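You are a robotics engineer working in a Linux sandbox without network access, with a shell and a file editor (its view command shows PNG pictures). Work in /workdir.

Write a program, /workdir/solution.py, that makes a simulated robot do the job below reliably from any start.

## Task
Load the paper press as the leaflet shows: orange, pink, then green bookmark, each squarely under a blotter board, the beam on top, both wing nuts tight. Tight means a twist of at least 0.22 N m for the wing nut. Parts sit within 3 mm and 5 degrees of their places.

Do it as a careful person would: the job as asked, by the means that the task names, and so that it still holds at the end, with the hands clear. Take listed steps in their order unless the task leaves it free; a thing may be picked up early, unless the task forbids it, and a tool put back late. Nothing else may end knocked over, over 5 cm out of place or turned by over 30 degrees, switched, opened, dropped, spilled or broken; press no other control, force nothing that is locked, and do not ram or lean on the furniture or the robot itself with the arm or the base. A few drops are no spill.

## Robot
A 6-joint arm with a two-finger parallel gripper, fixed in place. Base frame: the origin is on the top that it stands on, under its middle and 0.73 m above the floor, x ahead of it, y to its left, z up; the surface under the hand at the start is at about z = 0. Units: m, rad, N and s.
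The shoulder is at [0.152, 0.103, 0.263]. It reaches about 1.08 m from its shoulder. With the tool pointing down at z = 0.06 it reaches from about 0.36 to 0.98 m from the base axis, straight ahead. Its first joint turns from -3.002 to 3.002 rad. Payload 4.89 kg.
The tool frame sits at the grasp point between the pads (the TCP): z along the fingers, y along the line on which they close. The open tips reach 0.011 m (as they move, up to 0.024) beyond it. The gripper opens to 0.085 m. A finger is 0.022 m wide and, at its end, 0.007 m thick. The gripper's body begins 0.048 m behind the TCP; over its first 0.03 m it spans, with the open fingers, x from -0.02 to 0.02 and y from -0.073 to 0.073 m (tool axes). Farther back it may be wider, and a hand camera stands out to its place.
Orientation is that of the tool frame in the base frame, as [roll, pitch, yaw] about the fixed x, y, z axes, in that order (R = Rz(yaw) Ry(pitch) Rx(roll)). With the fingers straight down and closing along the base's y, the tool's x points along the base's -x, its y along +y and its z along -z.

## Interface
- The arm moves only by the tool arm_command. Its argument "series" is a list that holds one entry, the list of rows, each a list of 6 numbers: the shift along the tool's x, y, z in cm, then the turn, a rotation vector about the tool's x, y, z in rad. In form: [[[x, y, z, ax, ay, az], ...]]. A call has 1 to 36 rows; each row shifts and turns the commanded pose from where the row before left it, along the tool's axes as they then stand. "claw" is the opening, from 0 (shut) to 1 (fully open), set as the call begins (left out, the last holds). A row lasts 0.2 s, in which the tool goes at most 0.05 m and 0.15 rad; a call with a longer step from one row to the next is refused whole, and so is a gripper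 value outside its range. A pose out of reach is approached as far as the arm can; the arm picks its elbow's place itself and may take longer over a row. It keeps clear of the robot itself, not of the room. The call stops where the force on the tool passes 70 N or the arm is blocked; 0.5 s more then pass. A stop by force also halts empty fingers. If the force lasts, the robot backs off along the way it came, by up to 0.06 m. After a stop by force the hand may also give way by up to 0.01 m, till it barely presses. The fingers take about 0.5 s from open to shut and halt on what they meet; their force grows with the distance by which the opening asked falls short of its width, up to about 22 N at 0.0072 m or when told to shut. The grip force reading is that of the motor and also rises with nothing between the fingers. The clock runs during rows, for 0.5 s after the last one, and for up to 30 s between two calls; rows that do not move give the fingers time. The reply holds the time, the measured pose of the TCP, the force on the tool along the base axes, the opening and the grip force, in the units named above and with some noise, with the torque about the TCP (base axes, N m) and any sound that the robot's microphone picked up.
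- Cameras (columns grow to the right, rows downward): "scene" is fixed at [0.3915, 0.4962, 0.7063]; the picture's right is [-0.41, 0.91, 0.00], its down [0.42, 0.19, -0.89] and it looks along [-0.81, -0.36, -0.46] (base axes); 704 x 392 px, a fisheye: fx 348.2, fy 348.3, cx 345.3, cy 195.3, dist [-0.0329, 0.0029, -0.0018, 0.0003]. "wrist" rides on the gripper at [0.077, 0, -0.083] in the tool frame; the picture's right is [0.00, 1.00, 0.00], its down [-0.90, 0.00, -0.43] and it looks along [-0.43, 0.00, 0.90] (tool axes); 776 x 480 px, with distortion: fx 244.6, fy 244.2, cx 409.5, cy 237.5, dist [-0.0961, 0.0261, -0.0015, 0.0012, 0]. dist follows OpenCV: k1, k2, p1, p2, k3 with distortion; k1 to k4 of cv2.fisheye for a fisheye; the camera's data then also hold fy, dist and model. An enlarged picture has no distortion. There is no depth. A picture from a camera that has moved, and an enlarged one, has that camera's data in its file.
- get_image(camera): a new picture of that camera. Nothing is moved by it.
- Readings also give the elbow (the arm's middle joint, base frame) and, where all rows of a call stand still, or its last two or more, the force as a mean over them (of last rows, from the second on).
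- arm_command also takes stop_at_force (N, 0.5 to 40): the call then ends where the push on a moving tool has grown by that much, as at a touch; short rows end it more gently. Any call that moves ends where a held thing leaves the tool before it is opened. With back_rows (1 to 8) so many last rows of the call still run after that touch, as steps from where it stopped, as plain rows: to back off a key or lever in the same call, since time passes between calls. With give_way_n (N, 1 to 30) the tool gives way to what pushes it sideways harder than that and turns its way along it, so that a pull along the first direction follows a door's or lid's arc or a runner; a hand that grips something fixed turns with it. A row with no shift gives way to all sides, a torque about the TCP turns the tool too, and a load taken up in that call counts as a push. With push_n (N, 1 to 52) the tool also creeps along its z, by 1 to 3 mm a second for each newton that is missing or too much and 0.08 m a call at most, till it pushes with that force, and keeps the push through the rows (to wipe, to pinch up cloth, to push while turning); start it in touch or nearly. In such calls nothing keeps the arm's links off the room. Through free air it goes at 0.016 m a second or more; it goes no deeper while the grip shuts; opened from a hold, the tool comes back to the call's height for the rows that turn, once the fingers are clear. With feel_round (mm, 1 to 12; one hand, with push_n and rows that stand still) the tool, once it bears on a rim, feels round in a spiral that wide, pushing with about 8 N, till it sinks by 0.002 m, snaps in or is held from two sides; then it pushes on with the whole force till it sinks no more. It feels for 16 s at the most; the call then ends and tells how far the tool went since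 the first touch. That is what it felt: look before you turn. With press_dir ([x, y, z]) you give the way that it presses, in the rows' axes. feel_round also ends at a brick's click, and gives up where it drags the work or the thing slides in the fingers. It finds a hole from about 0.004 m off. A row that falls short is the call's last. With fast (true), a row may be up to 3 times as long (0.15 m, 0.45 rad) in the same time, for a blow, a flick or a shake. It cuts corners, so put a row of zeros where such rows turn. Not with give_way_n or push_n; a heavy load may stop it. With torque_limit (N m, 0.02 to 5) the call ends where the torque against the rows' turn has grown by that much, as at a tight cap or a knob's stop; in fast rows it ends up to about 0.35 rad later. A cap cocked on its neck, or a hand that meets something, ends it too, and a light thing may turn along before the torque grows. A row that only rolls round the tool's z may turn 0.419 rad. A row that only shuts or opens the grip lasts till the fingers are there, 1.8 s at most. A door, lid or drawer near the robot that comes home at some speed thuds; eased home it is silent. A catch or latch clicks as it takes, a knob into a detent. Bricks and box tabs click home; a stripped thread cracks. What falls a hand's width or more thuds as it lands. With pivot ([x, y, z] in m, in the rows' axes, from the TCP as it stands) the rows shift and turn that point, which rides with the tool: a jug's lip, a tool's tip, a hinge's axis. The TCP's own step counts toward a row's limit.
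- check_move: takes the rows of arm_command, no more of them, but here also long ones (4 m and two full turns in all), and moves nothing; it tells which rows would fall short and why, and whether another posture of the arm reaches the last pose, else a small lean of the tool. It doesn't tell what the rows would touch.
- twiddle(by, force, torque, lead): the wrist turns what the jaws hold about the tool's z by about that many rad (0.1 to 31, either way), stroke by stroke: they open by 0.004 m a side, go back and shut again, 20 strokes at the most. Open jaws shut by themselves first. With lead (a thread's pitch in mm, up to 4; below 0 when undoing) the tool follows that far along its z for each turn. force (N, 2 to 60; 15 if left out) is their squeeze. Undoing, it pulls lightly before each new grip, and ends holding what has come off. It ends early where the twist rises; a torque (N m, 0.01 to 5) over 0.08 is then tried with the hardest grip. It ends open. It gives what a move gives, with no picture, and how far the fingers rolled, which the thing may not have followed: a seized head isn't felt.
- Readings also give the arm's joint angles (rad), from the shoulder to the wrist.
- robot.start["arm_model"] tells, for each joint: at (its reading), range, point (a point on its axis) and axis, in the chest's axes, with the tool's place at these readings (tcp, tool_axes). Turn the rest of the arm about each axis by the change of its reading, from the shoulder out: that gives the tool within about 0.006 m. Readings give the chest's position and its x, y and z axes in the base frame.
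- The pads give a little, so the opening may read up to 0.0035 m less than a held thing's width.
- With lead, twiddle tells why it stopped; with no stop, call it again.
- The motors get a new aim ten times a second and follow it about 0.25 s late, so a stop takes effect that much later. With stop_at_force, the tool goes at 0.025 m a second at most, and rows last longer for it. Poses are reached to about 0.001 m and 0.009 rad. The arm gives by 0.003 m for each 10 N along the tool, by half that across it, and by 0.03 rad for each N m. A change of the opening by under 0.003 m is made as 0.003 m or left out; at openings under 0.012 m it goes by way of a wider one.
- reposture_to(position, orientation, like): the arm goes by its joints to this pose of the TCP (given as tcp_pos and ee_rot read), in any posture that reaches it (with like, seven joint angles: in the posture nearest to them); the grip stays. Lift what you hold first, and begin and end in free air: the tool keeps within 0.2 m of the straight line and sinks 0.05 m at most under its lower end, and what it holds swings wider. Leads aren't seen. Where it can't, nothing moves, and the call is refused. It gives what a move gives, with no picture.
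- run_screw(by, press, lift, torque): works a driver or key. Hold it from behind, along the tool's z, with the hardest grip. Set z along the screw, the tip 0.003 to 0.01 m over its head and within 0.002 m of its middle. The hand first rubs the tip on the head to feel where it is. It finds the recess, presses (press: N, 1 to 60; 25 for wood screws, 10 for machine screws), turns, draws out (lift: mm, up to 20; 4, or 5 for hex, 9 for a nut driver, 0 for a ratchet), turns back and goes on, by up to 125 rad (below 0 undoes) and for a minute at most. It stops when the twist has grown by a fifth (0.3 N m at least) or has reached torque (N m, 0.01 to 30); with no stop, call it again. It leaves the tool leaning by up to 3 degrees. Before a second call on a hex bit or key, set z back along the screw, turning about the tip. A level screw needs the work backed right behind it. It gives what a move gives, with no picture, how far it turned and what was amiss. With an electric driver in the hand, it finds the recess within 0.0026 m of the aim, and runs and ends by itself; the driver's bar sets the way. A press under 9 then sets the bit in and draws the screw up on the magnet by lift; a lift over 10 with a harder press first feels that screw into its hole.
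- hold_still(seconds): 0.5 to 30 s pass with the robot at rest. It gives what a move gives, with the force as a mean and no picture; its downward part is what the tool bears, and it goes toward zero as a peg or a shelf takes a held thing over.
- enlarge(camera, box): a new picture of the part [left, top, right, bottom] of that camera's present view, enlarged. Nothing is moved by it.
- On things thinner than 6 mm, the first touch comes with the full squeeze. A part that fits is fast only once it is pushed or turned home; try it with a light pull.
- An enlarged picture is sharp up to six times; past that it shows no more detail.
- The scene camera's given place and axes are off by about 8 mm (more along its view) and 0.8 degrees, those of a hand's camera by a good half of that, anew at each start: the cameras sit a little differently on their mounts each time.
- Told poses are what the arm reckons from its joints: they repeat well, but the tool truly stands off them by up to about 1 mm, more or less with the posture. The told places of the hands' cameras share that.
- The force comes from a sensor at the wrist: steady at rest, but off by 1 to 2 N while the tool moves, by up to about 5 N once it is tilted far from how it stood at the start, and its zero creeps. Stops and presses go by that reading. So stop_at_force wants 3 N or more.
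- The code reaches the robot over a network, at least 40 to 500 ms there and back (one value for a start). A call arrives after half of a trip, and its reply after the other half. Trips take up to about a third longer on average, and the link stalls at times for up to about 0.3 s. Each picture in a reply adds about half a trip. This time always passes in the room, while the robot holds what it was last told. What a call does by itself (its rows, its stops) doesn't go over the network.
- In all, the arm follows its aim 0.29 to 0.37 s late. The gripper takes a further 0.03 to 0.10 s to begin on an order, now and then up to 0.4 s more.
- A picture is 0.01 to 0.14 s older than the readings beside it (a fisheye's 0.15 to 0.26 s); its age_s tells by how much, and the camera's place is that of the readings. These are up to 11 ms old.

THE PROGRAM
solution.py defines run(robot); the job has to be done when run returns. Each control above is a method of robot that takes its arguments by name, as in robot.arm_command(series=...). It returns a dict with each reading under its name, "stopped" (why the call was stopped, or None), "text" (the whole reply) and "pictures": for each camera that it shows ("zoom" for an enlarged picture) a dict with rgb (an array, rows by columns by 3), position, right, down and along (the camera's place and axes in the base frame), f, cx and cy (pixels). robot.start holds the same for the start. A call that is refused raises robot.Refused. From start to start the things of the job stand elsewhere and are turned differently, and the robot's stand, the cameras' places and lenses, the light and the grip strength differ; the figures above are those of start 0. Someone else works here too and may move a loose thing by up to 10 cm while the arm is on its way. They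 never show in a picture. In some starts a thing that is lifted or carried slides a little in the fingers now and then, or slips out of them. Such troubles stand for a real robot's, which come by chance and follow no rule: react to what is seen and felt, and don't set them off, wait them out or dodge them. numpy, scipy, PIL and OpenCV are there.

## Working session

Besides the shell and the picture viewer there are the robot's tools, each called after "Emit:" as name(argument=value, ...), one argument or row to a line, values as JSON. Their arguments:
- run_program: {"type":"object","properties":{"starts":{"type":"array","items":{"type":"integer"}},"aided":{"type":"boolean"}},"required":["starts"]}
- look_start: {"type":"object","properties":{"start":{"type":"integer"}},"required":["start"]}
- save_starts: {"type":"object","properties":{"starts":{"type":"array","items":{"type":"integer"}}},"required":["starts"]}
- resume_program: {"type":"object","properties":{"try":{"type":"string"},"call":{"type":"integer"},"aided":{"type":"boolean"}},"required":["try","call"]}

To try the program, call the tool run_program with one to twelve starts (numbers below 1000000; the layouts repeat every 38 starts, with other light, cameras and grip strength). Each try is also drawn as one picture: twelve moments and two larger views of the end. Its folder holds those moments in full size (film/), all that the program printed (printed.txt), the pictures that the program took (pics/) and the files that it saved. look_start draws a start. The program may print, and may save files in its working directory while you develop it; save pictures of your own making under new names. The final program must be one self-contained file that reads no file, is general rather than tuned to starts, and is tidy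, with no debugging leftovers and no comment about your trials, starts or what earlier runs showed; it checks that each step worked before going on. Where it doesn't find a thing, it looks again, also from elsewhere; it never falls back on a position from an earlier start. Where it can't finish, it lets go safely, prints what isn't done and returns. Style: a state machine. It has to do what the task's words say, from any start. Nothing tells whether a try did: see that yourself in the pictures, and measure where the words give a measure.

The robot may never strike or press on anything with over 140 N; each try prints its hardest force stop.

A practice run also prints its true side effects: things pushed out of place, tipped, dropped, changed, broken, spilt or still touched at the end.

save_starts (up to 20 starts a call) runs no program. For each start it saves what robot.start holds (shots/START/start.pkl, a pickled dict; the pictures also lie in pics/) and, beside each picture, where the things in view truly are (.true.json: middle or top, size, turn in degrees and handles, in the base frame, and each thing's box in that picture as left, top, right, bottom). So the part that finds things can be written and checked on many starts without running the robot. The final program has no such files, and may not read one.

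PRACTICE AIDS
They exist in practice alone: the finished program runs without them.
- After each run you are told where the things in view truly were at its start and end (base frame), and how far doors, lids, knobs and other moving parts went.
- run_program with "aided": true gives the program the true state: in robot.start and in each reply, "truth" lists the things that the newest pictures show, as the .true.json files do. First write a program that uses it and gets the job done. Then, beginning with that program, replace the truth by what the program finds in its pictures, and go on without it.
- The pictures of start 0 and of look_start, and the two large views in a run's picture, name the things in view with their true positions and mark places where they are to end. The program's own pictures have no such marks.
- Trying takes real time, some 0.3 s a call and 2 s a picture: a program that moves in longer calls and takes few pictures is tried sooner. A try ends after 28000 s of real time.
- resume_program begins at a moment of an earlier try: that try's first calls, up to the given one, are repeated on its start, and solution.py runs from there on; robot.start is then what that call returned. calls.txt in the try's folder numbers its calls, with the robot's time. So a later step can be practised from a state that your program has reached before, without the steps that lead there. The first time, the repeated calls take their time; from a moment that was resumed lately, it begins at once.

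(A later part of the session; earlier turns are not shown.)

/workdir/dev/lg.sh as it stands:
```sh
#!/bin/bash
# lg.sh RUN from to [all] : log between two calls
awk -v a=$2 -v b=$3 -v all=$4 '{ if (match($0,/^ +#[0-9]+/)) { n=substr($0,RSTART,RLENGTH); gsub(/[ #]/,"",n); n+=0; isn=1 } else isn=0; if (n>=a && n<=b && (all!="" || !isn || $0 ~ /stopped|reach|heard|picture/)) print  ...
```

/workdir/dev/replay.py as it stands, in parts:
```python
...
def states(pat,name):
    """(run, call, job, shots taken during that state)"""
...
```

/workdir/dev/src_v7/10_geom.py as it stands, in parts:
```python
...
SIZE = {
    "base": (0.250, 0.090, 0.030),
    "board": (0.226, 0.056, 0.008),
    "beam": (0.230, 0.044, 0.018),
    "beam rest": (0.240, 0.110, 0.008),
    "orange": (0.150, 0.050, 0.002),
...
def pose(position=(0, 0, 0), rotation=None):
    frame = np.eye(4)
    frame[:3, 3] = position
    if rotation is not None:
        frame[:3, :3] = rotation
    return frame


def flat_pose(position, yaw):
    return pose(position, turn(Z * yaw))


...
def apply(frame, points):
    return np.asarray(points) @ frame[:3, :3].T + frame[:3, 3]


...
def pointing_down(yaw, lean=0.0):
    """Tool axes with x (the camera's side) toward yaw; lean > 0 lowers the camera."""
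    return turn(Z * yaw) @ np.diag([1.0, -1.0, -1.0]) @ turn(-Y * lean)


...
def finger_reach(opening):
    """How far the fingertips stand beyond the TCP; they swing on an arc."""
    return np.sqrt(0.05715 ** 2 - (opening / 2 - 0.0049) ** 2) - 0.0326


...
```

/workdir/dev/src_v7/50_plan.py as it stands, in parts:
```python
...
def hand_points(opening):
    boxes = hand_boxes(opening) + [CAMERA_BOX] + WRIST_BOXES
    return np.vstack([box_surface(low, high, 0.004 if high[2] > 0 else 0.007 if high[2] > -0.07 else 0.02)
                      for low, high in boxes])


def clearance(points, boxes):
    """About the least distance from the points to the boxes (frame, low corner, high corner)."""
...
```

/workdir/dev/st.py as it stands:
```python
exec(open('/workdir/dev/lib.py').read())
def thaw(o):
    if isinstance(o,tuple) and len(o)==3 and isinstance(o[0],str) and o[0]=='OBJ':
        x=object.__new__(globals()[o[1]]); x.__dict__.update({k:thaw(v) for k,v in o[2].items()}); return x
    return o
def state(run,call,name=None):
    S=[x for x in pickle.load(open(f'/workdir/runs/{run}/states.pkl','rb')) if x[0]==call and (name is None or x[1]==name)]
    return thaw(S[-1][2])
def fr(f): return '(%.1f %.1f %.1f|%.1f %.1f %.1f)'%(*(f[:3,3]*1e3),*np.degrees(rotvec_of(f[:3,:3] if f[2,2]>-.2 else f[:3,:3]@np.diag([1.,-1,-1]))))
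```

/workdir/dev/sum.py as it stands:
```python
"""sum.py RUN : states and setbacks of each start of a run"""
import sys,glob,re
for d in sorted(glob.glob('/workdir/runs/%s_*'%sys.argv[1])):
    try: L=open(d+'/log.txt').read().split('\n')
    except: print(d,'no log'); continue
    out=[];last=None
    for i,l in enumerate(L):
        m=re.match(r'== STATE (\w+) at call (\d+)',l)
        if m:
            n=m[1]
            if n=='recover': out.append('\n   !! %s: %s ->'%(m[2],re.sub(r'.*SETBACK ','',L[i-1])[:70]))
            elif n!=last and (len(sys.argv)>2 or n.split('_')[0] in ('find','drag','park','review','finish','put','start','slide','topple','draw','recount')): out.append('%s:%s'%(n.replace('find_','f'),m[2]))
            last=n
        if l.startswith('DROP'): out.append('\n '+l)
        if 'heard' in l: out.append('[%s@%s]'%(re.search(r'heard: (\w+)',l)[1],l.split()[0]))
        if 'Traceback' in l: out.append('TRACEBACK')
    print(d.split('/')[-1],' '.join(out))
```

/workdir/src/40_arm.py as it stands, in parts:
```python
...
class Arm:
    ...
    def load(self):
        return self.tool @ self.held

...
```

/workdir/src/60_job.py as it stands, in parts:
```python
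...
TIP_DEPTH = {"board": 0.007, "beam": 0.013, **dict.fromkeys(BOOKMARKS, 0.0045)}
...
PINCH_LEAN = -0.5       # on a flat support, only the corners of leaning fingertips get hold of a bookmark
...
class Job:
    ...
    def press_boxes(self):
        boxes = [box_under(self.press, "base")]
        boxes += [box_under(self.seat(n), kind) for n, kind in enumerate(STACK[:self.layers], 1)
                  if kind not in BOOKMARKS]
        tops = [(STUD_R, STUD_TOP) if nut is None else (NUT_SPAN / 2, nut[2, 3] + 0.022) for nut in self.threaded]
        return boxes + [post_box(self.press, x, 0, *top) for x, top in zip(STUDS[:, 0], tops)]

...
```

```bash
cd /workdir && cat src/20_vision.py
```

```text
# ---------------------------------------------------------------- pictures

class Camera:
    """What is learnt about the hand camera: its error on the mount, its colour cast,
    and the offset of its told places from the tool's readings."""

    def __init__(self):
        self.mount, self.cast, self.offset = np.zeros(6), np.zeros(3), np.zeros(3)
        self.terms, self.gaps = 0.2 * np.eye(5)[:2], np.zeros(2)

    def compare(self, position, tool):
        """Takes note of a told place; gives how far the tool has crept since its reading."""
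        self.terms = np.vstack([self.terms, np.hstack([np.eye(3)[:, :2], tool[:3, :3]])])
        self.gaps = np.append(self.gaps, position - tool[:3, 3])
        solution = np.linalg.lstsq(self.terms, self.gaps, rcond=None)[0]
        self.offset[:2] = solution[:2]
        return self.gaps[-3:] - self.terms[-3:] @ solution


class View:
    """One picture of the hand camera, with the tool's pose when it was taken."""

    def __init__(self, picture, camera, tool, opening):
        self.camera, self.tool = camera, tool
        self.rgb = np.asarray(picture["rgb"], np.float32)
        left, _, right = np.linalg.svd(np.array([picture[k] for k in ("right", "down", "along")]).T)
        self.told = pose(picture["position"], left @ right)
        self.focal = np.array([picture["f"], picture.get("fy", picture["f"])], float)
        self.centre = np.array([picture["cx"], picture["cy"]], float) - 0.5
        self.dist = picture.get("dist")
        self.hidden = np.zeros(self.rgb.shape[:2], np.uint8)
        for low, high in hand_boxes(opening)[:-1]:
            self.hide(apply(tool, box_corners(low, high)))

    @property
    def frame(self):
        return nudged(shifted(self.told, -self.camera.offset), self.camera.mount)

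    def project(self, points):
        local = apply(inverse(self.frame), points)
        xy = np.clip(local[..., :2] / np.maximum(local[..., 2:], 1e-3), -4, 4)
        if self.dist is not None:
            k1, k2, p1, p2, k3 = self.dist
            x, y = xy[..., 0], xy[..., 1]
            r2 = x * x + y * y
            gain = 1 + r2 * (k1 + r2 * (k2 + r2 * k3))
            xy = np.stack([x * gain + 2 * p1 * x * y + p2 * (r2 + 2 * x * x),
                           y * gain + p1 * (r2 + 2 * y * y) + 2 * p2 * x * y], -1)
        return xy * self.focal + self.centre

    def sample(self, image, pixels):
        grid = np.asarray(pixels, np.float32).reshape(len(pixels), -1, 2)
        values = cv2.remap(image, grid, None, cv2.INTER_LINEAR, borderMode=cv2.BORDER_REPLICATE)
        return values.reshape(pixels.shape[:-1] + image.shape[2:])

    def hide(self, points):
        """Marks what a convex body covers in the picture."""
        blends = np.linspace(0, 1, 5)[:, None, None, None]
        points = (points[:, None] * blends + points[None] * (1 - blends)).reshape(-1, 3)
        hull = cv2.convexHull(np.round(self.project(points)).astype(np.int32))
        cv2.fillConvexPoly(self.hidden, hull, 1)
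        cv2.polylines(self.hidden, [hull], True, 1, 5)

    def sees(self, pixels, margin=3):
        height, width = self.hidden.shape
        inside = ((pixels >= margin) & (pixels <= (width - 1 - margin, height - 1 - margin))).all(-1)
        index = np.clip(np.round(pixels), 0, (width - 1, height - 1)).astype(int)
        return inside & (self.hidden[index[..., 1], index[..., 0]] == 0)

    def colour(self, rgb):
        """Logarithmic colour without the camera's cast."""
        return np.log(rgb + 8) - self.camera.cast

    def levels(self, rgb):
        """Colour on a scale that ends at 255 where the picture is overexposed."""
        return rgb * 255 / np.clip(np.percentile(self.rgb[::4, ::4], 99.5, axis=(0, 1)), 238, 255)

    def from_above(self, middle, half, height, step):
        """The plane at that height, redrawn as a map: colours, what is seen, the points."""
        xs, ys = (np.arange(c - h, c + h, step) for c, h in zip(middle[:2], np.broadcast_to(half, 2)))
        points = np.stack([*np.meshgrid(xs, ys), np.full((len(ys), len(xs)), height)], -1)
        pixels = self.project(points)
        blur = 0.45 * step * self.focal[0] / max(self.frame[2, 3] - height, 0.05)
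        smooth = cv2.GaussianBlur(self.rgb, (0, 0), max(blur, 0.5))
        return self.sample(smooth, pixels), self.sees(pixels), points


# ---------------------------------------------------------------- edge models

STEP, LINE = 0, 1
GLARE = "glare"


class Edges:
    """Points on a flat part's edges, each with the way off the part's face, its sort
    (a step in colour or a printed line) and the side or hole that it belongs to."""

    def __init__(self):
        self.rows, self.groups = [], 0

    def add(self, points, ways, sort, span):
        for point, way in zip(points, ways):
            self.rows.append((*point, *way, sort, span, self.groups))
        self.groups += 1
        table = np.array(self.rows)
        self.points, self.ways = table[:, :3], table[:, 3:6]
        self.sort, self.span, self.group = table[:, 6], table[:, 7], table[:, 8].astype(int)
        return self

    def rectangle(self, length, width, sort=STEP):
        for way, along, reach, run, count in ((Y, X, width, length, 22), (X, Y, length, width, 10)):
            steps = np.linspace(-1, 1, count)[:, None] * (run / 2 - 0.005)
            for side in (-1, 1):
                self.add(side * way * reach / 2 + steps * along, [side * way] * count, sort, 1.8)
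        return self

    def circles(self, x, y, z, radius, outward):
        rays = rays_at(np.arange(12) * np.pi / 6)
        for side in (-1, 1):
            self.add((side * x, y, z) + radius * rays, rays if outward else -rays, STEP, 0.4)
        return self

    def seen_in(self, view, frame):
        """The points, their pixels, the normals there and the pixels for each mm."""
        world, ways = apply(frame, self.points), self.ways @ frame[:3, :3].T
        pixels = view.project(world)
        along = view.project(world + MM * np.cross(frame[:3, 2], ways)) - pixels
        across = view.project(world + MM * ways) - pixels
        normals = unit(along[:, ::-1] * (1, -1))
        scale = (across * normals).sum(1)
        return (self.points, pixels, normals * np.sign(scale)[:, None], np.abs(scale) + 1e-6,
                along * self.span[:, None], self.sort, self.group)


MODEL = {kind: Edges().rectangle(*SIZE[kind][:2]) for kind in SIZE}
MODEL["base"] = Edges().rectangle(*BASE_RIM).rectangle(*OUTLINE, LINE)
MODEL["board"].rectangle(*OUTLINE, LINE).circles(STUD_X, 0, 0, HOLE_R, False)
MODEL["beam"].circles(STUD_X, 0, 0, HOLE_R, False)
MODEL["outline"] = Edges().rectangle(*OUTLINE, LINE)


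class PressEdges(Edges):
    """The base's rim, as far as a stack of that height leaves it in sight, and the tops of the studs."""

    def __init__(self, height):
        super().__init__()
        self.height = height
        self.rectangle(*BASE_RIM).circles(STUD_X, 0, STUD_TOP, 0.00305, True)

    def seen_in(self, view, frame):
        eye = apply(inverse(frame), view.frame[:3, 3])
        hidden = np.zeros(len(self.points), bool)
        for z in np.linspace(0, self.height, 6):
            passing = self.points + (eye - self.points) * z / eye[2]
            hidden |= (np.abs(passing[:, :2]) < (0.117, 0.031 if z < 0.032 else 0.025)).all(1)
        hidden &= self.points[:, 2] == 0
        return tuple(column[~hidden] for column in super().seen_in(view, frame))

    @staticmethod
    def merit(fit):
        """The lesser of two shares that the picture bears out: of the long sides, of the ends and studs."""
        matches = fit.matches[0]
        agree, is_end = matches.agree(fit.frame, 0.8), matches.group >= 2
        return min(agree[part].sum() / max(matches.visible[part].sum(), 20) for part in (is_end, ~is_end))


class Matches:
    """Where the edges of a model are found in one picture, within reach (mm) of a pose."""

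    def __init__(self, view, model, frame, reach):
        self.view = view
        self.points, pixels, self.normals, self.scale, along, self.sort, self.group = model.seen_in(view, frame)
        self.visible = view.sees(pixels)
        window = np.maximum(reach * self.scale, 1.5)
        limit = np.ceil(window[self.visible].max(initial=2)) + 8
        steps = np.arange(-limit, limit + 0.1, 0.5)
        grid = (pixels[:, None, None] + steps[:, None, None] * self.normals[:, None, None]
                + np.linspace(-1, 1, 5)[:, None] * along[:, None, None])
        profile = view.sample(view.rgb, grid).mean(2)
        profile = cv2.GaussianBlur(profile, (9, 1), 1.5)
        light = profile.mean(2)
        slope = np.gradient(profile, axis=1) * 2
        change = np.sqrt(slope.mean(2) ** 2 + 5 * slope.var(2))
        side = int(np.clip(2.4 * np.median(self.scale), 4, 10))
        valley = np.minimum(np.roll(light, side, 1), np.roll(light, -side, 1)) - light
        is_line = (self.sort == LINE)[:, None]
        response = np.where(is_line, -light, change)
        strength = np.where(is_line, valley / 2, change)
        peak = (response >= np.roll(response, 1, 1)) & (response > np.roll(response, -1, 1))
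        strength = np.where(peak & (np.abs(steps) <= window[:, None]), strength, 0)
        floor = 1.4 + 0.014 * light[:, len(steps) // 2]
        share = np.where(is_line, 0.8, 0.45)
        good = strength >= np.maximum(share * strength.max(1, keepdims=True), floor[:, None])
        first = np.clip(good.argmax(1), 1, len(steps) - 2)
        a, b, c = (response[np.arange(len(first)), first + k] for k in (-1, 0, 1))
        offset = steps[first] + 0.25 * (a - c) / np.minimum(a - 2 * b + c, -1e-6)
        self.found = self.visible & good.any(1)
        self.targets = pixels + np.where(self.found, offset, 0)[:, None] * self.normals

    def errors(self, frame):
        """How far each edge point lies off its find, in pixels."""
        return ((self.view.project(apply(frame, self.points)) - self.targets) * self.normals).sum(1)

    def agree(self, frame, tolerance):
        return self.found & (np.abs(self.errors(frame)) < np.maximum(tolerance * self.scale, 0.9))


def robust_solve(errors_of, spreads, softness, rounds=4):
    """Parameters that make the errors small.  spreads tell how far each may stray from 0;
    errors well beyond softness count as outliers."""
    spreads = np.asarray(spreads, float)
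    x, free = np.zeros(len(spreads)), np.flatnonzero(spreads)
    errors = errors_of(x)
    jacobian = np.stack([(errors_of(1e-5 * np.eye(len(x))[i]) - errors) / 1e-5 for i in free], 1)
    for _ in range(rounds):
        weights = 1 / (1 + (errors / softness) ** 2) ** 2
        normal = jacobian.T @ (jacobian * weights[:, None]) + np.diag(spreads[free] ** -2.0)
        x[free] -= np.linalg.solve(normal, jacobian.T @ (weights * errors) + x[free] / spreads[free] ** 2)
        errors = errors_of(x)
    return x


LYING = (0.02, 0.02, 0, 0, 0, 0.2)              # slides and turns in its plane only
LEVEL = (0.02, 0.02, 0.01, 0, 0, 0.2)           # and may lie higher or lower
PITCHED = (0.02, 0.02, 0.01, 0, 0.1, 0.2)       # and with one end up
FREE = (0.02, 0.02, 0.01, 0.1, 0.1, 0.2)
HELD = (0.02, 0.005, 0.01, 0.005, 0.1, 0.05)    # the pads leave it little room to roll


class Fit:
    """A model laid on the pictures, with the share of its edges that they bear out."""

    def __init__(self, views, model, frame, freedom, reaches=(5, 3, 1.5, 1), tolerance=0.5):
        for reach in reaches:
            matches = [Matches(view, model, frame, reach) for view in views]
            softness = np.concatenate([np.maximum(0.5 * reach * m.scale, 0.7)[m.found] for m in matches])
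            if len(softness) < 12:
                break
            frame = nudged(frame, robust_solve(
                lambda x: np.concatenate([m.errors(nudged(frame, x))[m.found] for m in matches]),
                freedom, softness))
        self.frame = frame
        self.matches = [Matches(view, model, frame, 1.2) for view in views]
        visible = np.concatenate([m.visible for m in self.matches])
        agree = np.concatenate([m.agree(frame, tolerance) for m in self.matches])
        group = np.concatenate([m.group for m in self.matches])
        self.seen = visible.mean() if len(visible) else 0.0
        plain = np.concatenate([m.sort == STEP for m in self.matches])      # a board's back has no print
        self.score = max(agree.sum() / max(visible.sum(), 1), 0.8 * agree[plain].sum() / max(visible[plain].sum(), 1))
        counts = np.bincount(group, visible)
        shares = np.bincount(group, agree) / np.maximum(counts, 1)
        self.sides, self.rim = shares[counts > 4], shares[:4][counts[:4] > 4]


def best_of(fits):
    return max(fits, key=lambda fit: fit.score)


# ---------------------------------------------------------------- finding flat parts

def edge_field(rgb, seen):
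    """Edge strength (0 to 1) times the doubled direction of the edge, as two planes."""
    colour = np.log(rgb + 12)
    colour = 3 * colour - 2 * colour.mean(2, keepdims=True)
    dx, dy = (cv2.Sobel(colour, cv2.CV_32F, i, 1 - i) / 8 for i in (1, 0))
    field = np.stack([(dx * dx - dy * dy).mean(2), (2 * dx * dy).mean(2)], -1)
    field /= (dx * dx + dy * dy).mean(2)[..., None] + 0.025 ** 2
    field *= cv2.erode(seen.astype(np.uint8), np.ones((3, 3)))[..., None]
    return cv2.GaussianBlur(field, (0, 0), 1.0)


def search(view, model, middle, half, height, count):
    """Likely poses of a part that lies flat at about that height, the best first."""
    step = 0.002
    rgb, seen, points = view.from_above(middle, np.add(half, 0.13), height, step)
    field = edge_field(rgb, seen)
    size = [cv2.getOptimalDFTSize(n + 70) for n in seen.shape]
    spectrum = np.fft.fft2(field[..., 0] + 1j * field[..., 1], size)
    weight = 1 / np.sqrt(np.bincount(model.group))[model.group]
    best, best_yaw = np.full(seen.shape, -1.0), np.zeros(seen.shape)
    for yaw in np.radians(np.arange(0, 180, 2.5)):
        rotation = turn(Z * yaw)
        spots = np.round(model.points @ rotation.T / step).astype(int)
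        ways = model.ways @ rotation.T
        pattern = np.zeros(size, np.complex64)
        np.add.at(pattern, (spots[:, 1], spots[:, 0]), weight * (ways[:, 0] + 1j * ways[:, 1]) ** 2)
        score = np.fft.ifft2(spectrum * np.fft.fft2(pattern).conj()).real[:seen.shape[0], :seen.shape[1]]
        best_yaw[score > best] = yaw
        best = np.maximum(best, score)
    best[(np.abs(points[..., :2] - middle[:2]) > half).any(-1)] = -1
    poses = []
    for _ in range(count):
        row, column = np.unravel_index(best.argmax(), best.shape)
        poses.append(flat_pose(points[row, column], best_yaw[row, column]))
        cv2.circle(best, (int(column), int(row)), 5, -1, -1)
    return poses


def bookmark_kind(view, rgb):
    """The bookmark that most of these pixels speak for; GLARE if they are washed out; else None."""
    levels = view.levels(rgb)
    telling = (levels[:, 1] < 248) | (levels[:, 2] < 242)
    (red, green, blue), (r, g, b) = view.colour(rgb[telling]).T, levels[telling].T
    clipped = levels[telling].max(1) > 248      # these keep only a faint tint
    votes = {"green": np.where(clipped, g - np.maximum(r, b) > 8,
                               (green - red > 0.06) & (2 * green - red - blue > 0.1)),
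             "pink": np.where(clipped, (r - g > 8) & (b - g > 4), (red - green > 0.06) & (blue - green > 0.04)),
             "orange": np.where(clipped, (r - g > -5) & (g - b > 8),
                                (red - green > -0.02) & (red - blue > 0.35) & (green - blue > 0.15))}
    kind = max(votes, key=lambda name: votes[name].sum())
    if votes[kind].sum() > max(0.4 * telling.sum(), 2):
        return kind
    return GLARE if telling.mean() < 0.1 else None


def face_pixels(view, frame, xs, ys):
    """What the picture shows at a grid of points on a part's top face."""
    pixels = view.project(apply(frame, [(x, y, 0) for x in xs for y in ys]))
    return view.sample(view.rgb, pixels)[view.sees(pixels)]


def face_colours(view, frame, xs, ys):
    return view.colour(face_pixels(view, frame, xs, ys))


def shows_blotter(view, frame):
    """Whether the blue of a blotter shows just inside any edge of a bookmark's outline."""
    along, across = np.linspace(-0.07, 0.07, 29), np.linspace(-0.02, 0.02, 17)
    beyond = face_pixels(view, frame, (-0.0795, 0.0795), across)[:, 1].max(initial=0)
    for xs, ys in ((along, [-0.0225]), (along, [0.0225]), ([-0.0725], across), ([0.0725], across)):
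        rgb = face_pixels(view, frame, xs, ys)
        red, green, blue = view.colour(rgb).T
        clipped = (rgb[:, 2] > 248) & (rgb[:, 1] < beyond + 5)      # a washed-out green is lighter than the blotter
        bluish = (rgb[:, 2] > rgb[:, 1] + 2) & ((blue - green > 0.12) | clipped) & (green - red > 0.03)
        if bluish.sum() > 0.35 * len(xs) * len(ys):
            return True
    return False


def looks_like(kind, view, frame, trusted=False):
    """Whether the colours inside a fitted outline are those of that kind of part.  A trusted
    bookmark passes where its colour is too pale to tell."""
    face = face_pixels(view, frame, np.linspace(-0.068, 0.068, 15), np.linspace(-0.018, 0.018, 5))
    if len(face) < 15:
        return False
    shade, (red, green, blue) = bookmark_kind(view, face), view.colour(face).T
    if kind in BOOKMARKS and shade == GLARE:
        # Green is the last one left, and no blotter goes on beyond its ends.
        beyond = face_pixels(view, frame, (-0.079, 0.079), np.linspace(-0.018, 0.018, 9))
        return trusted or (kind == BOOKMARKS[-1] and (beyond[:, 2] < 220).sum() > 13)
    if kind in BOOKMARKS:
        return shade == kind or (trusted and shade is None and np.median(blue - red) < 0)
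    if kind in ("base", "board"):
        return shade == GLARE or (shade is None and np.median(blue - red) > -0.15)
    return kind != "beam" or np.median(red - green) > -0.03


def has_all_edges(view, kind, frame, trusted):
    """Whether the picture shows an edge along each side of a bookmark's place; one that lies off its place
    covers a side of the printed frame.  A trusted bookmark needs no edge where the picture is washed out."""
    matches = Matches(view, MODEL[kind], frame, 2.4)
    washed_out = view.levels(view.sample(view.rgb, matches.targets))[:, 1] > 245
    telling = matches.visible & ~(washed_out & trusted)
    count, found = (np.bincount(matches.group, marks) for marks in (telling, telling & matches.found))
    return (found > 0.6 * count)[count > 4].all()


def has_holes(view, frame):
    """Whether the picture is dark where a board or the beam has its holes."""
    spots = np.array([-0.0015, 0, 0.0015])
    ends = [(face_colours(view, frame, x + spots, spots), face_colours(view, frame, x + spots, (-0.012, 0.012)))
            for x in (-STUD_X, STUD_X)]
    return all(np.median(hole) < np.median(wood) - 0.2 for hole, wood in ends if len(hole) and len(wood))


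def convincing(kind, view, fit):
    if fit.seen < 0.5 or len(fit.rim) < 3 or not looks_like(kind, view, fit.frame):
        return False
    if kind in BOOKMARKS:
        return fit.score > 0.72 and fit.rim.min() > 0.3 and not shows_blotter(view, fit.frame)
    outlined = (fit.rim < 0.3).sum() <= 1 and (fit.score > 0.6 or fit.rim.mean() > 0.8)
    return outlined and (kind == "base" or has_holes(view, fit.frame) or (kind == "board" and fit.score > 0.78))


def fit_part(views, kind, seed):
    """A flat part fitted from a seed: level where that suits the pictures, else aslant."""
    flat = flat_pose(seed[:3, 3], yaw_of(seed))
    level = Fit(views, MODEL[kind], flat, LEVEL)
    if level.score > 0.88 or kind == "base":
        return level
    starts = [level.frame, seed] + [flat @ pose(rotation=turn(X * roll)) for roll in (0.6, -0.6, 0.3, -0.3)]
    aslant = best_of(Fit(views, MODEL[kind], start, FREE, (8, 5, 5, 3, 1.5, 1)) for start in starts)
    return aslant if aslant.score > level.score + 0.1 else level


def fit_held(view, kind, guess):
    """A part in the fingers, fitted from where it last sat.  The beam's edges are easily mixed up
    with the base's rim behind them, so a change in its height has to be well borne out."""
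    def merit(fit):
        risen = np.abs(apply(inverse(guess) @ fit.frame, HOLES)[:, 2]).max()
        return fit.score - 30 * min(risen, 0.007) * (kind == "beam")

    best = max((Fit([view], MODEL[kind], guess, freedom, (1.5, 1)) for freedom in (HELD, LYING)), key=merit)
    for pitch, slide in itertools.product((0, -0.08, 0.08, -0.2, 0.2), (0, -0.008, 0.008)):
        if best.score > 0.85 and best.sides.min() > 0.4:
            break
        fit = Fit([view], MODEL[kind], nudged(guess, np.array([slide, 0, 0, 0, pitch, 0])), HELD, (5, 3, 3, 1.5, 1))
        best = fit if merit(fit) > merit(best) + 0.02 else best
    return best


def likeliest_place(view, kind, frame):
    """The frame, unless a place close by suits the picture clearly better: the edges of a
    bookmark that lies askew are easily mixed up with the frame printed under it."""
    seeds = [frame] + search(view, MODEL[kind], frame[:3, 3], 0.025, frame[2, 3], 6)
    given, *rivals = (Fit([view], MODEL[kind], seed, LYING, (3, 1.5, 1)) for seed in seeds)
    best = best_of(rivals)
    return same_way_round(best.frame, frame[:3, 0]) if best.score > max(given.score + 0.12, 0.8) else frame


def find_parts(view, kind, middle, half, heights):
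    """All parts of a kind that the picture shows around a place, the clearest first."""
    fits = [fit_part([view], kind, seed) for height in heights
            for seed in search(view, MODEL[kind], np.asarray(middle), half, height, 12)
            if looks_like(kind, view, seed)]
    distinct = []
    for fit in sorted(fits, key=lambda fit: -fit.score):
        if (convincing(kind, view, fit) and -0.006 < fit.frame[2, 3] < 0.11
                and all(apart(fit.frame, other) > 0.025 for other in distinct)):
            distinct.append(same_way_round(fit.frame))
    return distinct


def colour_cast(view, middle):
    """The camera's colour cast, taken from the grey top around a place."""
    rgb, seen, _ = view.from_above(middle, (0.3, 0.4), 0, 0.004)
    colour = np.log(rgb[seen] + 8)
    return np.median(colour - colour.mean(1, keepdims=True), 0)


def calibrate(camera, views, frame):
    """Finds the camera's error on its mount from pictures of the base's printed outline taken
    from several sides.  Gives the base's pose, or None where the pictures disagree."""
    matches, height = [], SIZE["base"][2]
    for view in views:
        seeds = search(view, MODEL["base"], frame[:3, 3], 0.03, height, 4)
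        seeds = [Fit([view], MODEL["base"], same_way_round(seed, frame[:3, 0]), FREE, (8, 5, 3)).frame
                 for seed in seeds]
        best = best_of(Fit([view], MODEL["outline"], seed, FREE, (3, 1.5, 1)) for seed in seeds)
        if best.score > 0.8 and best.seen > 0.8 and best.sides.min() > 0.5:
            matches += best.matches
    if len(matches) < len(views) - 1:
        return None
    spreads = np.array([0.02, 0.02, 0.03, 0.04, 0.04, 0.04, 0.1, 0.1, 0.0005, 0, 0, 0.5])
    for softness in (50, 10, 2, 1, 1):
        mount = camera.mount.copy()
        frame = pose((*frame[:2, 3], height), frame[:3, :3])

        def errors_of(x):
            camera.mount = mount + x[:6]
            return np.concatenate([m.errors(nudged(frame, x[6:]))[m.found] for m in matches])

        x = robust_solve(errors_of, spreads, softness)
        camera.mount, frame = mount + x[:6], nudged(frame, x[6:])
    return frame if all(m.agree(frame, 0.8).mean() > 0.7 for m in matches) else None
```

```bash
cd /workdir && cat > dev/t_g3.py <<'EOF'
exec(open('/workdir/dev/st.py').read())
for run,call in (('068_start322',126),('068_start313',393),('068_start337',414)):
    S=[x for x in pickle.load(open(f'/workdir/runs/{run}/states.pkl','rb')) if x[1]=='take_part' and x[0]<=call]
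    j=thaw(S[-1][2]); kind=j.kind
    print(run,S[-1][0],kind,'part',fr(j.part),'press',fr(j.press))
    for k,f in j.supply: print('   supply',k,fr(f))
    _, width, thickness = SIZE[kind]
    hand = hand_points(width + 0.010)
    hand = hand[hand[:, 2] < finger_reach(width) - 0.014]
    for heading in (0,np.pi):
      for lean in (PINCH_LEAN,PINCH_LEAN-.2):
        along=0
        tips = pose((along, 0, 0.007 * abs(np.sin(lean)) - TIP_DEPTH[kind]), pointing_down(0, lean))
        grip = tips @ pose((0, 0, -finger_reach(width)))
        here = j.part @ flat_pose((0, 0, 0), heading) @ grip
        seat=j.seat(j.layers + 1) @ grip
        print(heading,lean,'here',[round(clearance(apply(here,hand),[b])*1e3,1) for b in j.press_boxes()+j.rests],'seat',[round(clearance(apply(seat,hand),[b])*1e3,1) for b in j.press_boxes()+j.rests])
EOF
python dev/t_g3.py; bash dev/lg.sh 068_start322 105 150
```

```text
068_start322 121 orange part (140.1 -406.2 1.8|-0.5 -0.3 90.7) press (245.7 -530.3 29.9|0.0 0.0 90.0)
   supply board (229.1 -820.6 24.7|0.0 0.0 91.8)
   supply board (310.9 -817.8 24.9|0.0 0.0 91.9)
   supply board (392.6 -815.2 24.9|0.0 0.0 91.9)
   supply orange (315.5 -286.0 20.8|0.0 0.0 90.0)
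   supply pink (396.9 -285.9 20.6|0.0 0.0 90.1)
   supply green (233.8 -286.0 20.0|0.0 0.0 89.9)
0 -0.5 here [np.float64(-0.0), np.float64(32.5), np.float64(68.7), np.float64(152.2), np.float64(152.4), np.float64(153.0), np.float64(67.5), np.float64(149.1), np.float64(43.5)] seat [np.float64(10.8), np.float64(71.2), np.float64(16.9), np.float64(93.3), np.float64(93.1), np.float64(93.2), np.float64(142.2), np.float64(142.5), np.float64(143.0)]
0 -0.7 here [np.float64(-1.6), np.float64(32.3), np.float64(45.6), np.float64(118.4), np.float64(118.9), np.float64(146.6), np.float64(72.3), np.float64(148.9), np.float64(47.5)] seat [np.float64(8.2), np.float64(84.1), np.float64(2.8), np.float64(75.2), np.float64(75.0), np.float64(74.9), np.float64(160.4), np.float64(160.0), np.float64(160.3)]
3.141592653589793 -0.5 here [np.float64(13.0), np.float64(40.1), np.float64(181.3), np.float64(268.0), np.float64(268.0), np.float64(268.1), np.float64(68.1), np.float64(149.8), np.float64(11.3)] seat [np.float64(10.8), np.float64(71.2), np.float64(16.9), np.float64(93.3), np.float64(93.1), np.float64(93.2), np.float64(142.2), np.float64(142.5), np.float64(143.0)]
3.141592653589793 -0.7 here [np.float64(14.9), np.float64(40.1), np.float64(208.3), np.float64(295.0), np.float64(295.0), np.float64(295.1), np.float64(68.2), np.float64(149.8), np.float64(7.9)] seat [np.float64(8.2), np.float64(84.1), np.float64(2.8), np.float64(75.2), np.float64(75.0), np.float64(74.9), np.float64(160.4), np.float64(160.0), np.float64(160.3)]
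068_start313 390 green part (140.7 -445.0 2.0|1.2 0.6 90.0) press (245.1 -530.1 29.7|0.0 0.0 90.0)
   supply board (237.8 -793.7 23.2|0.0 0.0 83.8)
   supply board (319.4 -802.6 23.4|0.0 0.0 83.8)
   supply board (401.0 -811.5 23.6|0.0 0.0 83.9)
   supply orange (289.9 -285.2 18.2|0.0 0.0 93.3)
   supply pink (371.7 -280.6 18.0|0.0 0.0 93.3)
   supply green (208.1 -289.8 17.8|0.0 0.0 93.2)
0 -0.5 here [np.float64(-1.8), np.float64(6.5), np.float64(6.3), np.float64(30.1), np.float64(57.5), np.float64(107.6), np.float64(118.3), np.float64(178.2), np.float64(80.6), np.float64(131.9), np.float64(73.1)] seat [np.float64(30.8), np.float64(20.8), np.float64(10.8), np.float64(83.4), np.float64(23.0), np.float64(85.3), np.float64(85.1), np.float64(95.7), np.float64(157.0), np.float64(157.1), np.float64(157.3)]
0 -0.7 here [np.float64(-3.0), np.float64(6.5), np.float64(6.3), np.float64(36.2), np.float64(42.8), np.float64(82.8), np.float64(102.1), np.float64(172.7), np.float64(81.4), np.float64(132.6), np.float64(77.0)] seat [np.float64(28.2), np.float64(18.2), np.float64(8.2), np.float64(95.8), np.float64(11.8), np.float64(72.0), np.float64(71.8), np.float64(88.2), np.float64(167.6), np.float64(167.6), np.float64(167.7)]
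3.141592653589793 -0.5 here [np.float64(-1.4), np.float64(9.4), np.float64(6.3), np.float64(29.2), np.float64(141.3), np.float64(184.1), np.float64(186.1), np.float64(225.5), np.float64(46.1), np.float64(126.4), np.float64(30.3)] seat [np.float64(30.8), np.float64(20.8), np.float64(10.8), np.float64(83.4), np.float64(23.0), np.float64(85.3), np.float64(85.1), np.float64(95.7), np.float64(157.0), np.float64(157.1), np.float64(157.3)]
3.141592653589793 -0.7 here [np.float64(-3.0), np.float64(10.6), np.float64(6.3), np.float64(29.9), np.float64(168.3), np.float64(210.9), np.float64(211.2), np.float64(228.3), np.float64(45.2), np.float64(125.7), np.float64(22.1)] seat [np.float64(28.2), np.float64(18.2), np.float64(8.2), np.float64(95.8), np.float64(11.8), np.float64(72.0), np.float64(71.8), np.float64(88.2), np.float64(167.6), np.float64(167.6), np.float64(167.7)]
068_start337 410 green part (140.9 -464.7 1.6|0.0 0.0 91.4) press (247.2 -532.1 29.7|0.0 0.0 91.3)
   supply board (211.6 -832.7 23.1|0.0 0.0 97.9)
   supply board (292.8 -821.4 23.0|0.0 0.0 97.9)
   supply board (374.1 -810.2 23.2|0.0 0.0 97.8)
   supply orange (298.6 -274.1 18.3|0.0 0.0 90.1)
   supply pink (380.4 -273.9 18.4|0.0 0.0 90.0)
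   supply green (216.8 -274.3 18.3|0.0 0.0 90.2)
0 -0.5 here [np.float64(-0.8), np.float64(7.7), np.float64(7.7), np.float64(38.7), np.float64(60.6), np.float64(131.6), np.float64(131.6), np.float64(131.5), np.float64(106.7), np.float64(131.2), np.float64(106.7)] seat [np.float64(30.8), np.float64(20.8), np.float64(10.8), np.float64(83.4), np.float64(23.0), np.float64(102.1), np.float64(102.1), np.float64(102.0), np.float64(160.7), np.float64(160.9), np.float64(160.8)]
0 -0.7 here [np.float64(-2.3), np.float64(7.7), np.float64(7.7), np.float64(38.7), np.float64(45.6), np.float64(103.8), np.float64(103.9), np.float64(107.3), np.float64(117.3), np.float64(138.1), np.float64(117.2)] seat [np.float64(28.2), np.float64(18.2), np.float64(8.2), np.float64(95.8), np.float64(11.8), np.float64(86.6), np.float64(86.7), np.float64(86.5), np.float64(173.5), np.float64(173.6), np.float64(173.5)]
3.141592653589793 -0.5 here [np.float64(-0.8), np.float64(7.8), np.float64(7.8), np.float64(31.7), np.float64(126.8), np.float64(222.7), np.float64(222.7), np.float64(222.6), np.float64(58.8), np.float64(132.0), np.float64(45.6)] seat [np.float64(30.8), np.float64(20.8), np.float64(10.8), np.float64(83.4), np.float64(23.0), np.float64(102.1), np.float64(102.1), np.float64(102.0), np.float64(160.7), np.float64(160.9), np.float64(160.8)]
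3.141592653589793 -0.7 here [np.float64(-2.2), np.float64(7.8), np.float64(7.8), np.float64(31.8), np.float64(153.8), np.float64(249.6), np.float64(249.6), np.float64(249.4), np.float64(51.6), np.float64(132.3), np.float64(33.2)] seat [np.float64(28.2), np.float64(18.2), np.float64(8.2), np.float64(95.8), np.float64(11.8), np.float64(86.6), np.float64(86.7), np.float64(86.5), np.float64(173.5), np.float64(173.6), np.float64(173.5)]
 #105 picture 30
 < inspect (315.5 -285.4 18.6|0.0 0.0 90.0)  (0.1s)
 < find_part take_part  (2.8s)
== STATE take_part at call 105
> take_part
 #112 picture 31
 < measure_held 0.0003 (-0.5 0.3 16.4|-0.1 -0.1 0.1) (0.1s)
 < take_part carry_part  (0.1s)
== STATE carry_part at call 112
> carry_part
> carry (140.7 -530.4 47.9|0.0 0.0 90.0)
 < way_clear True  (0.0s)
DROP 0 orange row 7/13 (140.4 -404.6 48.1|0.1 0.1 90.0)
 ! carry SETBACK the held part slipped out of the fingers
 ! carry_part SETBACK the held part slipped out of the fingers
== STATE recover at call 115
> recover
> release
 < release None  (0.0s)
 < recover choose  (0.0s)
== STATE find_part at call 117
> find_part
> inspect orange (140.9 -415.3 12.0|0.0 0.0 90.0)
 #119 picture 32
 #121 picture 33
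 < inspect (140.1 -406.2 1.8|-0.5 -0.3 90.7)  (0.5s)
 < find_part take_part  (0.5s)
== STATE take_part at call 121
> take_part
 unreachable (139.8 -396.6 18.1|-22.0 -23.1 -87.4) would fall short: row 6, 7, 8, 9, 10, 11, 12 (row 6: the arm would meet the robot's body; short by 0.001 m and 0.07 rad; another posture of the arm r
 unreachable (140.1 -421.6 18.2|-22.0 -23.1 -87.4) would fall short: row 6, 7, 8, 9, 10, 11, 12 (row 6: the arm would meet the robot's body; short by 0.001 m and 0.07 rad; another posture of the arm r
 unreachable (139.5 -371.6 18.0|-22.0 -23.1 -87.4) would fall short: row 7, 8, 9, 10, 11, 12 (row 7: the arm would meet the robot's body; short by 0.005 m and 0.349 rad; another posture of the arm rea
 unreachable (139.8 -393.4 17.0|-30.9 -32.0 -85.5) would fall short: row 6, 7, 8, 9, 10, 11, 12 (row 6: the arm would meet the robot's body; short by 0.001 m and 0.052 rad; another posture of the arm 
 unreachable (139.2 -343.4 16.8|-30.9 -32.0 -85.5) would fall short: row 7, 8, 9, 10, 11, 12 (row 7: the arm would meet the robot's body; short by 0.005 m and 0.297 rad; no clear posture reaches the l
 < take_part drag_part  (0.1s)
== STATE drag_part at call 126
> drag_part
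> shove (140.1 -441.2 1.8|0.0 0.0 90.7) [ 140. -406.    2.] 0
> put_fingertips [ 140. -406.   -6.] 3.1537 0
 #130 t221.0 (139.7 -406.3 25.9|-0.2 -0.1 -179.3) w0.0 g14.1 F[-0.6 -0.4  1.1] Tz0.000 q6 -1.72 stopped in row 6: FORCE
 < put_fingertips True  (0.0s)
 < shove None  (0.0s)
 < drag_part find_part  (0.0s)
== STATE find_part at call 132
> find_part
> inspect orange (140.1 -441.2 1.8|0.0 0.0 90.7)
 #134 picture 34
 #136 picture 35
 #137 picture 36
 < find_parts [(141.3 -427.1 2.5|0.0 0.0 90.8)]  (5.2s)
 #139 picture 37
 #141 picture 38
 < inspect (141.1 -427.2 2.1|0.0 0.0 90.7)  (6.0s)
 < find_part take_part  (6.0s)
== STATE take_part at call 141
> take_part
 unreachable (141.0 -417.7 18.4|-22.3 -22.6 -87.2) would fall short: row 7, 8, 9, 10, 11, 12 (row 7: the arm would meet the robot's body; short by 0.005 m and 0.349 rad; another posture of the arm rea
 unreachable (140.6 -392.7 18.4|-22.3 -22.6 -87.2) would fall short: row 7, 8, 9, 10, 11, 12 (row 7: the arm would meet the robot's body; short by 0.005 m and 0.314 rad; another posture of the arm rea
 unreachable (140.9 -414.4 17.3|-31.1 -31.5 -85.3) would fall short: row 7, 8, 9, 10, 11, 12 (row 7: the arm would meet the robot's body; short by 0.004 m and 0.349 rad; another posture of the arm rea
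 unreachable (140.3 -364.4 17.3|-31.1 -31.5 -85.3) would fall short: row 7, 8, 9, 10, 11, 12 (row 7: the arm would meet the robot's body; short by 0.005 m and 0.297 rad; another posture of the arm rea
 < take_part drag_part  (0.0s)
== STATE drag_part at call 145
> drag_part
> shove (141.1 -462.2 2.1|0.0 0.0 90.7) [ 141. -427.    2.] 0
> put_fingertips [ 141. -427.   -6.] 3.1545 0
 #149 t250.4 (141.3 -427.6 25.7|-0.0 0.1 -179.0) w0.0 g14.0 F[-0.6  0.4  1.9] Tz0.010 q6 -1.71 stopped in row 6: FORCE
 < put_fingertips True  (0.0s)
```

```bash
cd /workdir && python dev/sum.py 068 | grep -A22 -E "start(310|316|319|334)" | cut -c1-260 | head -120
```

```text
068_start310 fpress:0 fnut:26 park_nut:39 fnut:46 park_nut:65 fnut:72 fpart:78 
 DROP 0 orange row 2/13 (265.2 -256.8 47.4|-0.1 0.0 84.2) 
   !! 95: the held part slipped out of the fingers -> fpart:97 fpart:121 
 DROP 1 board row 7/11 (140.5 -565.3 55.1|0.3 0.0 89.9) 
   !! 137: the held part slipped out of the fingers -> fpart:139 fpart:171 
 DROP 2 pink row 9/14 (140.0 -379.9 57.1|-0.1 -0.3 90.1) 
   !! 187: the held part slipped out of the fingers -> fpart:189 drag_part:202 fpart:209 drag_part:221 fpart:227 drag_part:238 fpart:244 drag_part:253 fpart:259 drag_part:268 fpart:274 drag_part:283 fpart:289 drag_part:293 fpart:299 drag_part:303 fpart:309 dra
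   !! 387: the fingers came down on something at the pink bookmark -> fpart:389 fpart:411 
 DROP 3 board row 8/13 (140.4 -603.8 65.9|0.3 0.2 89.8) 
   !! 427: the held part slipped out of the fingers -> fpart:429 fpart:453 
 DROP 4 green row 2/11 (189.1 -265.5 67.6|-0.2 -0.1 86.6) 
   !! 469: the held part slipped out of the fingers -> fpart:471 topple_part:475 
   !! 479: the green bookmark is out of reach -> fpart:481 topple_part:485 fpart:492 drag_part:496 fpart:503 drag_part:514 fpart:523 
   !! 524: a pose was not reached -> fpart:526 recount:551 
   !! 553: the green bookmark was not found -> fpart:555 recount:580 
   !! 582: the green bookmark was not found -> fpart:584 recount:609 
   !! 611: the green bookmark was not found -> fpart:613 recount:638 
   !! 640: the green bookmark was not found -> fpart:642 recount:667 
   !! 669: the green bookmark was not found -> fpart:671 recount:696 
   !! 698: the green bookmark was not found -> fpart:700 recount:725 
   !! 727: the green bookmark was not found -> fpart:729 recount:754 
   !! 756: the green bookmark was not found -> fpart:758 recount:783 
   !! 785: the green bookmark was not found -> fpart:787 recount:812
--
068_start316 fpress:0 fnut:26 
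   !! 78: a wing nut was not found -> fnut:80 park_nut:95 fnut:102 fpart:108 
 DROP 0 orange row 4/11 (176.5 -263.6 46.8|-0.1 -0.0 90.6) 
   !! 127: the held part slipped out of the fingers -> fpart:129 recount:164 
   !! 166: the orange bookmark was not found -> fpart:168 recount:193 
   !! 195: the orange bookmark was not found -> fpart:197 recount:227 
   !! 229: the orange bookmark was not found -> fpart:231 recount:256 
   !! 258: the orange bookmark was not found -> fpart:260 recount:285 
   !! 287: the orange bookmark was not found -> fpart:289 recount:314 
   !! 316: the orange bookmark was not found -> fpart:318 recount:353 
   !! 355: the orange bookmark was not found -> fpart:357 recount:382 
   !! 384: the orange bookmark was not found -> fpart:386 recount:411 
   !! 413: the orange bookmark was not found -> fpart:415 recount:440 
   !! 442: the orange bookmark was not found -> fpart:444 recount:469 
   !! 471: the orange bookmark was not found -> fpart:473 recount:503 
   !! 505: the orange bookmark was not found -> fpart:507 recount:537 
   !! 539: the orange bookmark was not found -> fpart:541 recount:566 
   !! 568: the orange bookmark was not found ->
068_start319 fpress:0 fnut:26 park_nut:39 fnut:46 park_nut:65 fnut:72 fpart:78 
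 DROP 0 orange row 3/12 (209.9 -314.9 47.7|0.2 0.0 89.1) 
   !! 94: the held part slipped out of the fingers -> fpart:96 fpart:125 
 DROP 1 board row 4/11 (140.6 -709.1 56.2|-0.3 0.0 90.1) 
   !! 141: the held part slipped out of the fingers -> fpart:143 fpart:172 
 DROP 2 pink row 3/14 (275.4 -308.3 57.7|0.4 -0.2 88.6) 
   !! 189: the held part slipped out of the fingers -> fpart:191 
   !! 200: the fingers did not get the pink bookmark -> fpart:202 
   !! 210: the fingers came down on something at the pink bookmark -> fpart:212 drag_part:216 fpart:222 
   !! 230: the fingers came down on something at the pink bookmark -> fpart:232 
   !! 240: the fingers came down on something at the pink bookmark -> fpart:242 drag_part:246 fpart:252 
   !! 262: the held part slipped out of the fingers -> fpart:264 
   !! 272: the fingers came down on something at the pink bookmark -> fpart:274 drag_part:278 fpart:285 
   !! 310: the pink bookmark does not lie in its place -> fpart:312 slide_part:316 fpart:324 
 DROP 3 board row 7/12 (144.0 -653.5 65.3|-0.2 -0.3 90.8) 
   !! 340: the held part slipped out of the fingers -> fpart:342 fpart:371 recount:396 
   !! 398: the green bookmark was not found -> fpart:400 recount:425 
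   !! 427: the green bookmark was not found -> fpart:429 recount:454 
   !! 456: the green bookmark was not found -> fpart:458 recount:483 
   !! 485: the green bookmark was not found -> fpart:487 recount:512 
   !! 514: the green bookmark was not found -> fpart:516 recount:541 
   !! 543: the green bookmark was not found -> fpart:545 recount:570 
   !! 572: the green bookmark was not found -> fpart:574 recount:599 
--
068_start334 fpress:0 fnut:26 park_nut:40 
   !! 44: the held part slipped out of the fingers -> fnut:46 park_nut:65 fnut:73 fpart:79 
 DROP 0 orange row 5/12 (139.4 -403.2 47.9|0.2 0.2 89.9) 
   !! 95: the held part slipped out of the fingers -> fpart:97 fpart:129 
 DROP 1 board row 4/12 (176.5 -813.6 55.8|-0.1 -0.1 91.5) 
   !! 145: the held part slipped out of the fingers -> fpart:147 
   !! 160: the fingers came down on something at the blotter board -> fpart:162 fpart:189 
 DROP 2 pink row 2/14 (320.7 -349.4 57.8|-0.2 0.0 88.3) 
   !! 205: the held part slipped out of the fingers -> fpart:207 fpart:229 
 DROP 3 board row 7/14 (139.9 -801.3 66.1|0.1 -0.1 89.8) 
   !! 245: the held part slipped out of the fingers -> fpart:247 
   !! 261: the fingers did not get the blotter board -> fpart:263 
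   !! 277: the fingers did not get the blotter board -> fpart:279 
   !! 287: the fingers came down on something at the blotter board -> fpart:289 topple_part:293 fpart:303 fpart:328 
 DROP 4 green row 3/11 (160.0 -379.9 67.8|-0.2 0.2 89.7) 
   !! 344: the held part slipped out of the fingers -> fpart:346 topple_part:350 fpart:358 fpart:388 
 DROP 5 board row 6/11 (140.1 -709.6 75.2|0.0 -0.2 90.2) 
   !! 413: the held part slipped out of the fingers -> fpart:415 fpart:444 
 DROP 6 beam row 2/6 (415.6 -579.5 93.1|-0.3 0.1 90.1) 
   !! 460: the held part slipped out of the fingers -> fpart:462
068_start337 fpress:0 fnut:26 park_nut:40 fnut:47 park_nut:68 fnut:75 park_nut:94 fnut:101 fpart:107 
 DROP 0 orange row 3/12 (179.5 -327.7 47.5|0.0 -0.1 90.2) 
   !! 123: the held part slipped out of the fingers -> fpart:125 topple_part:129 
```

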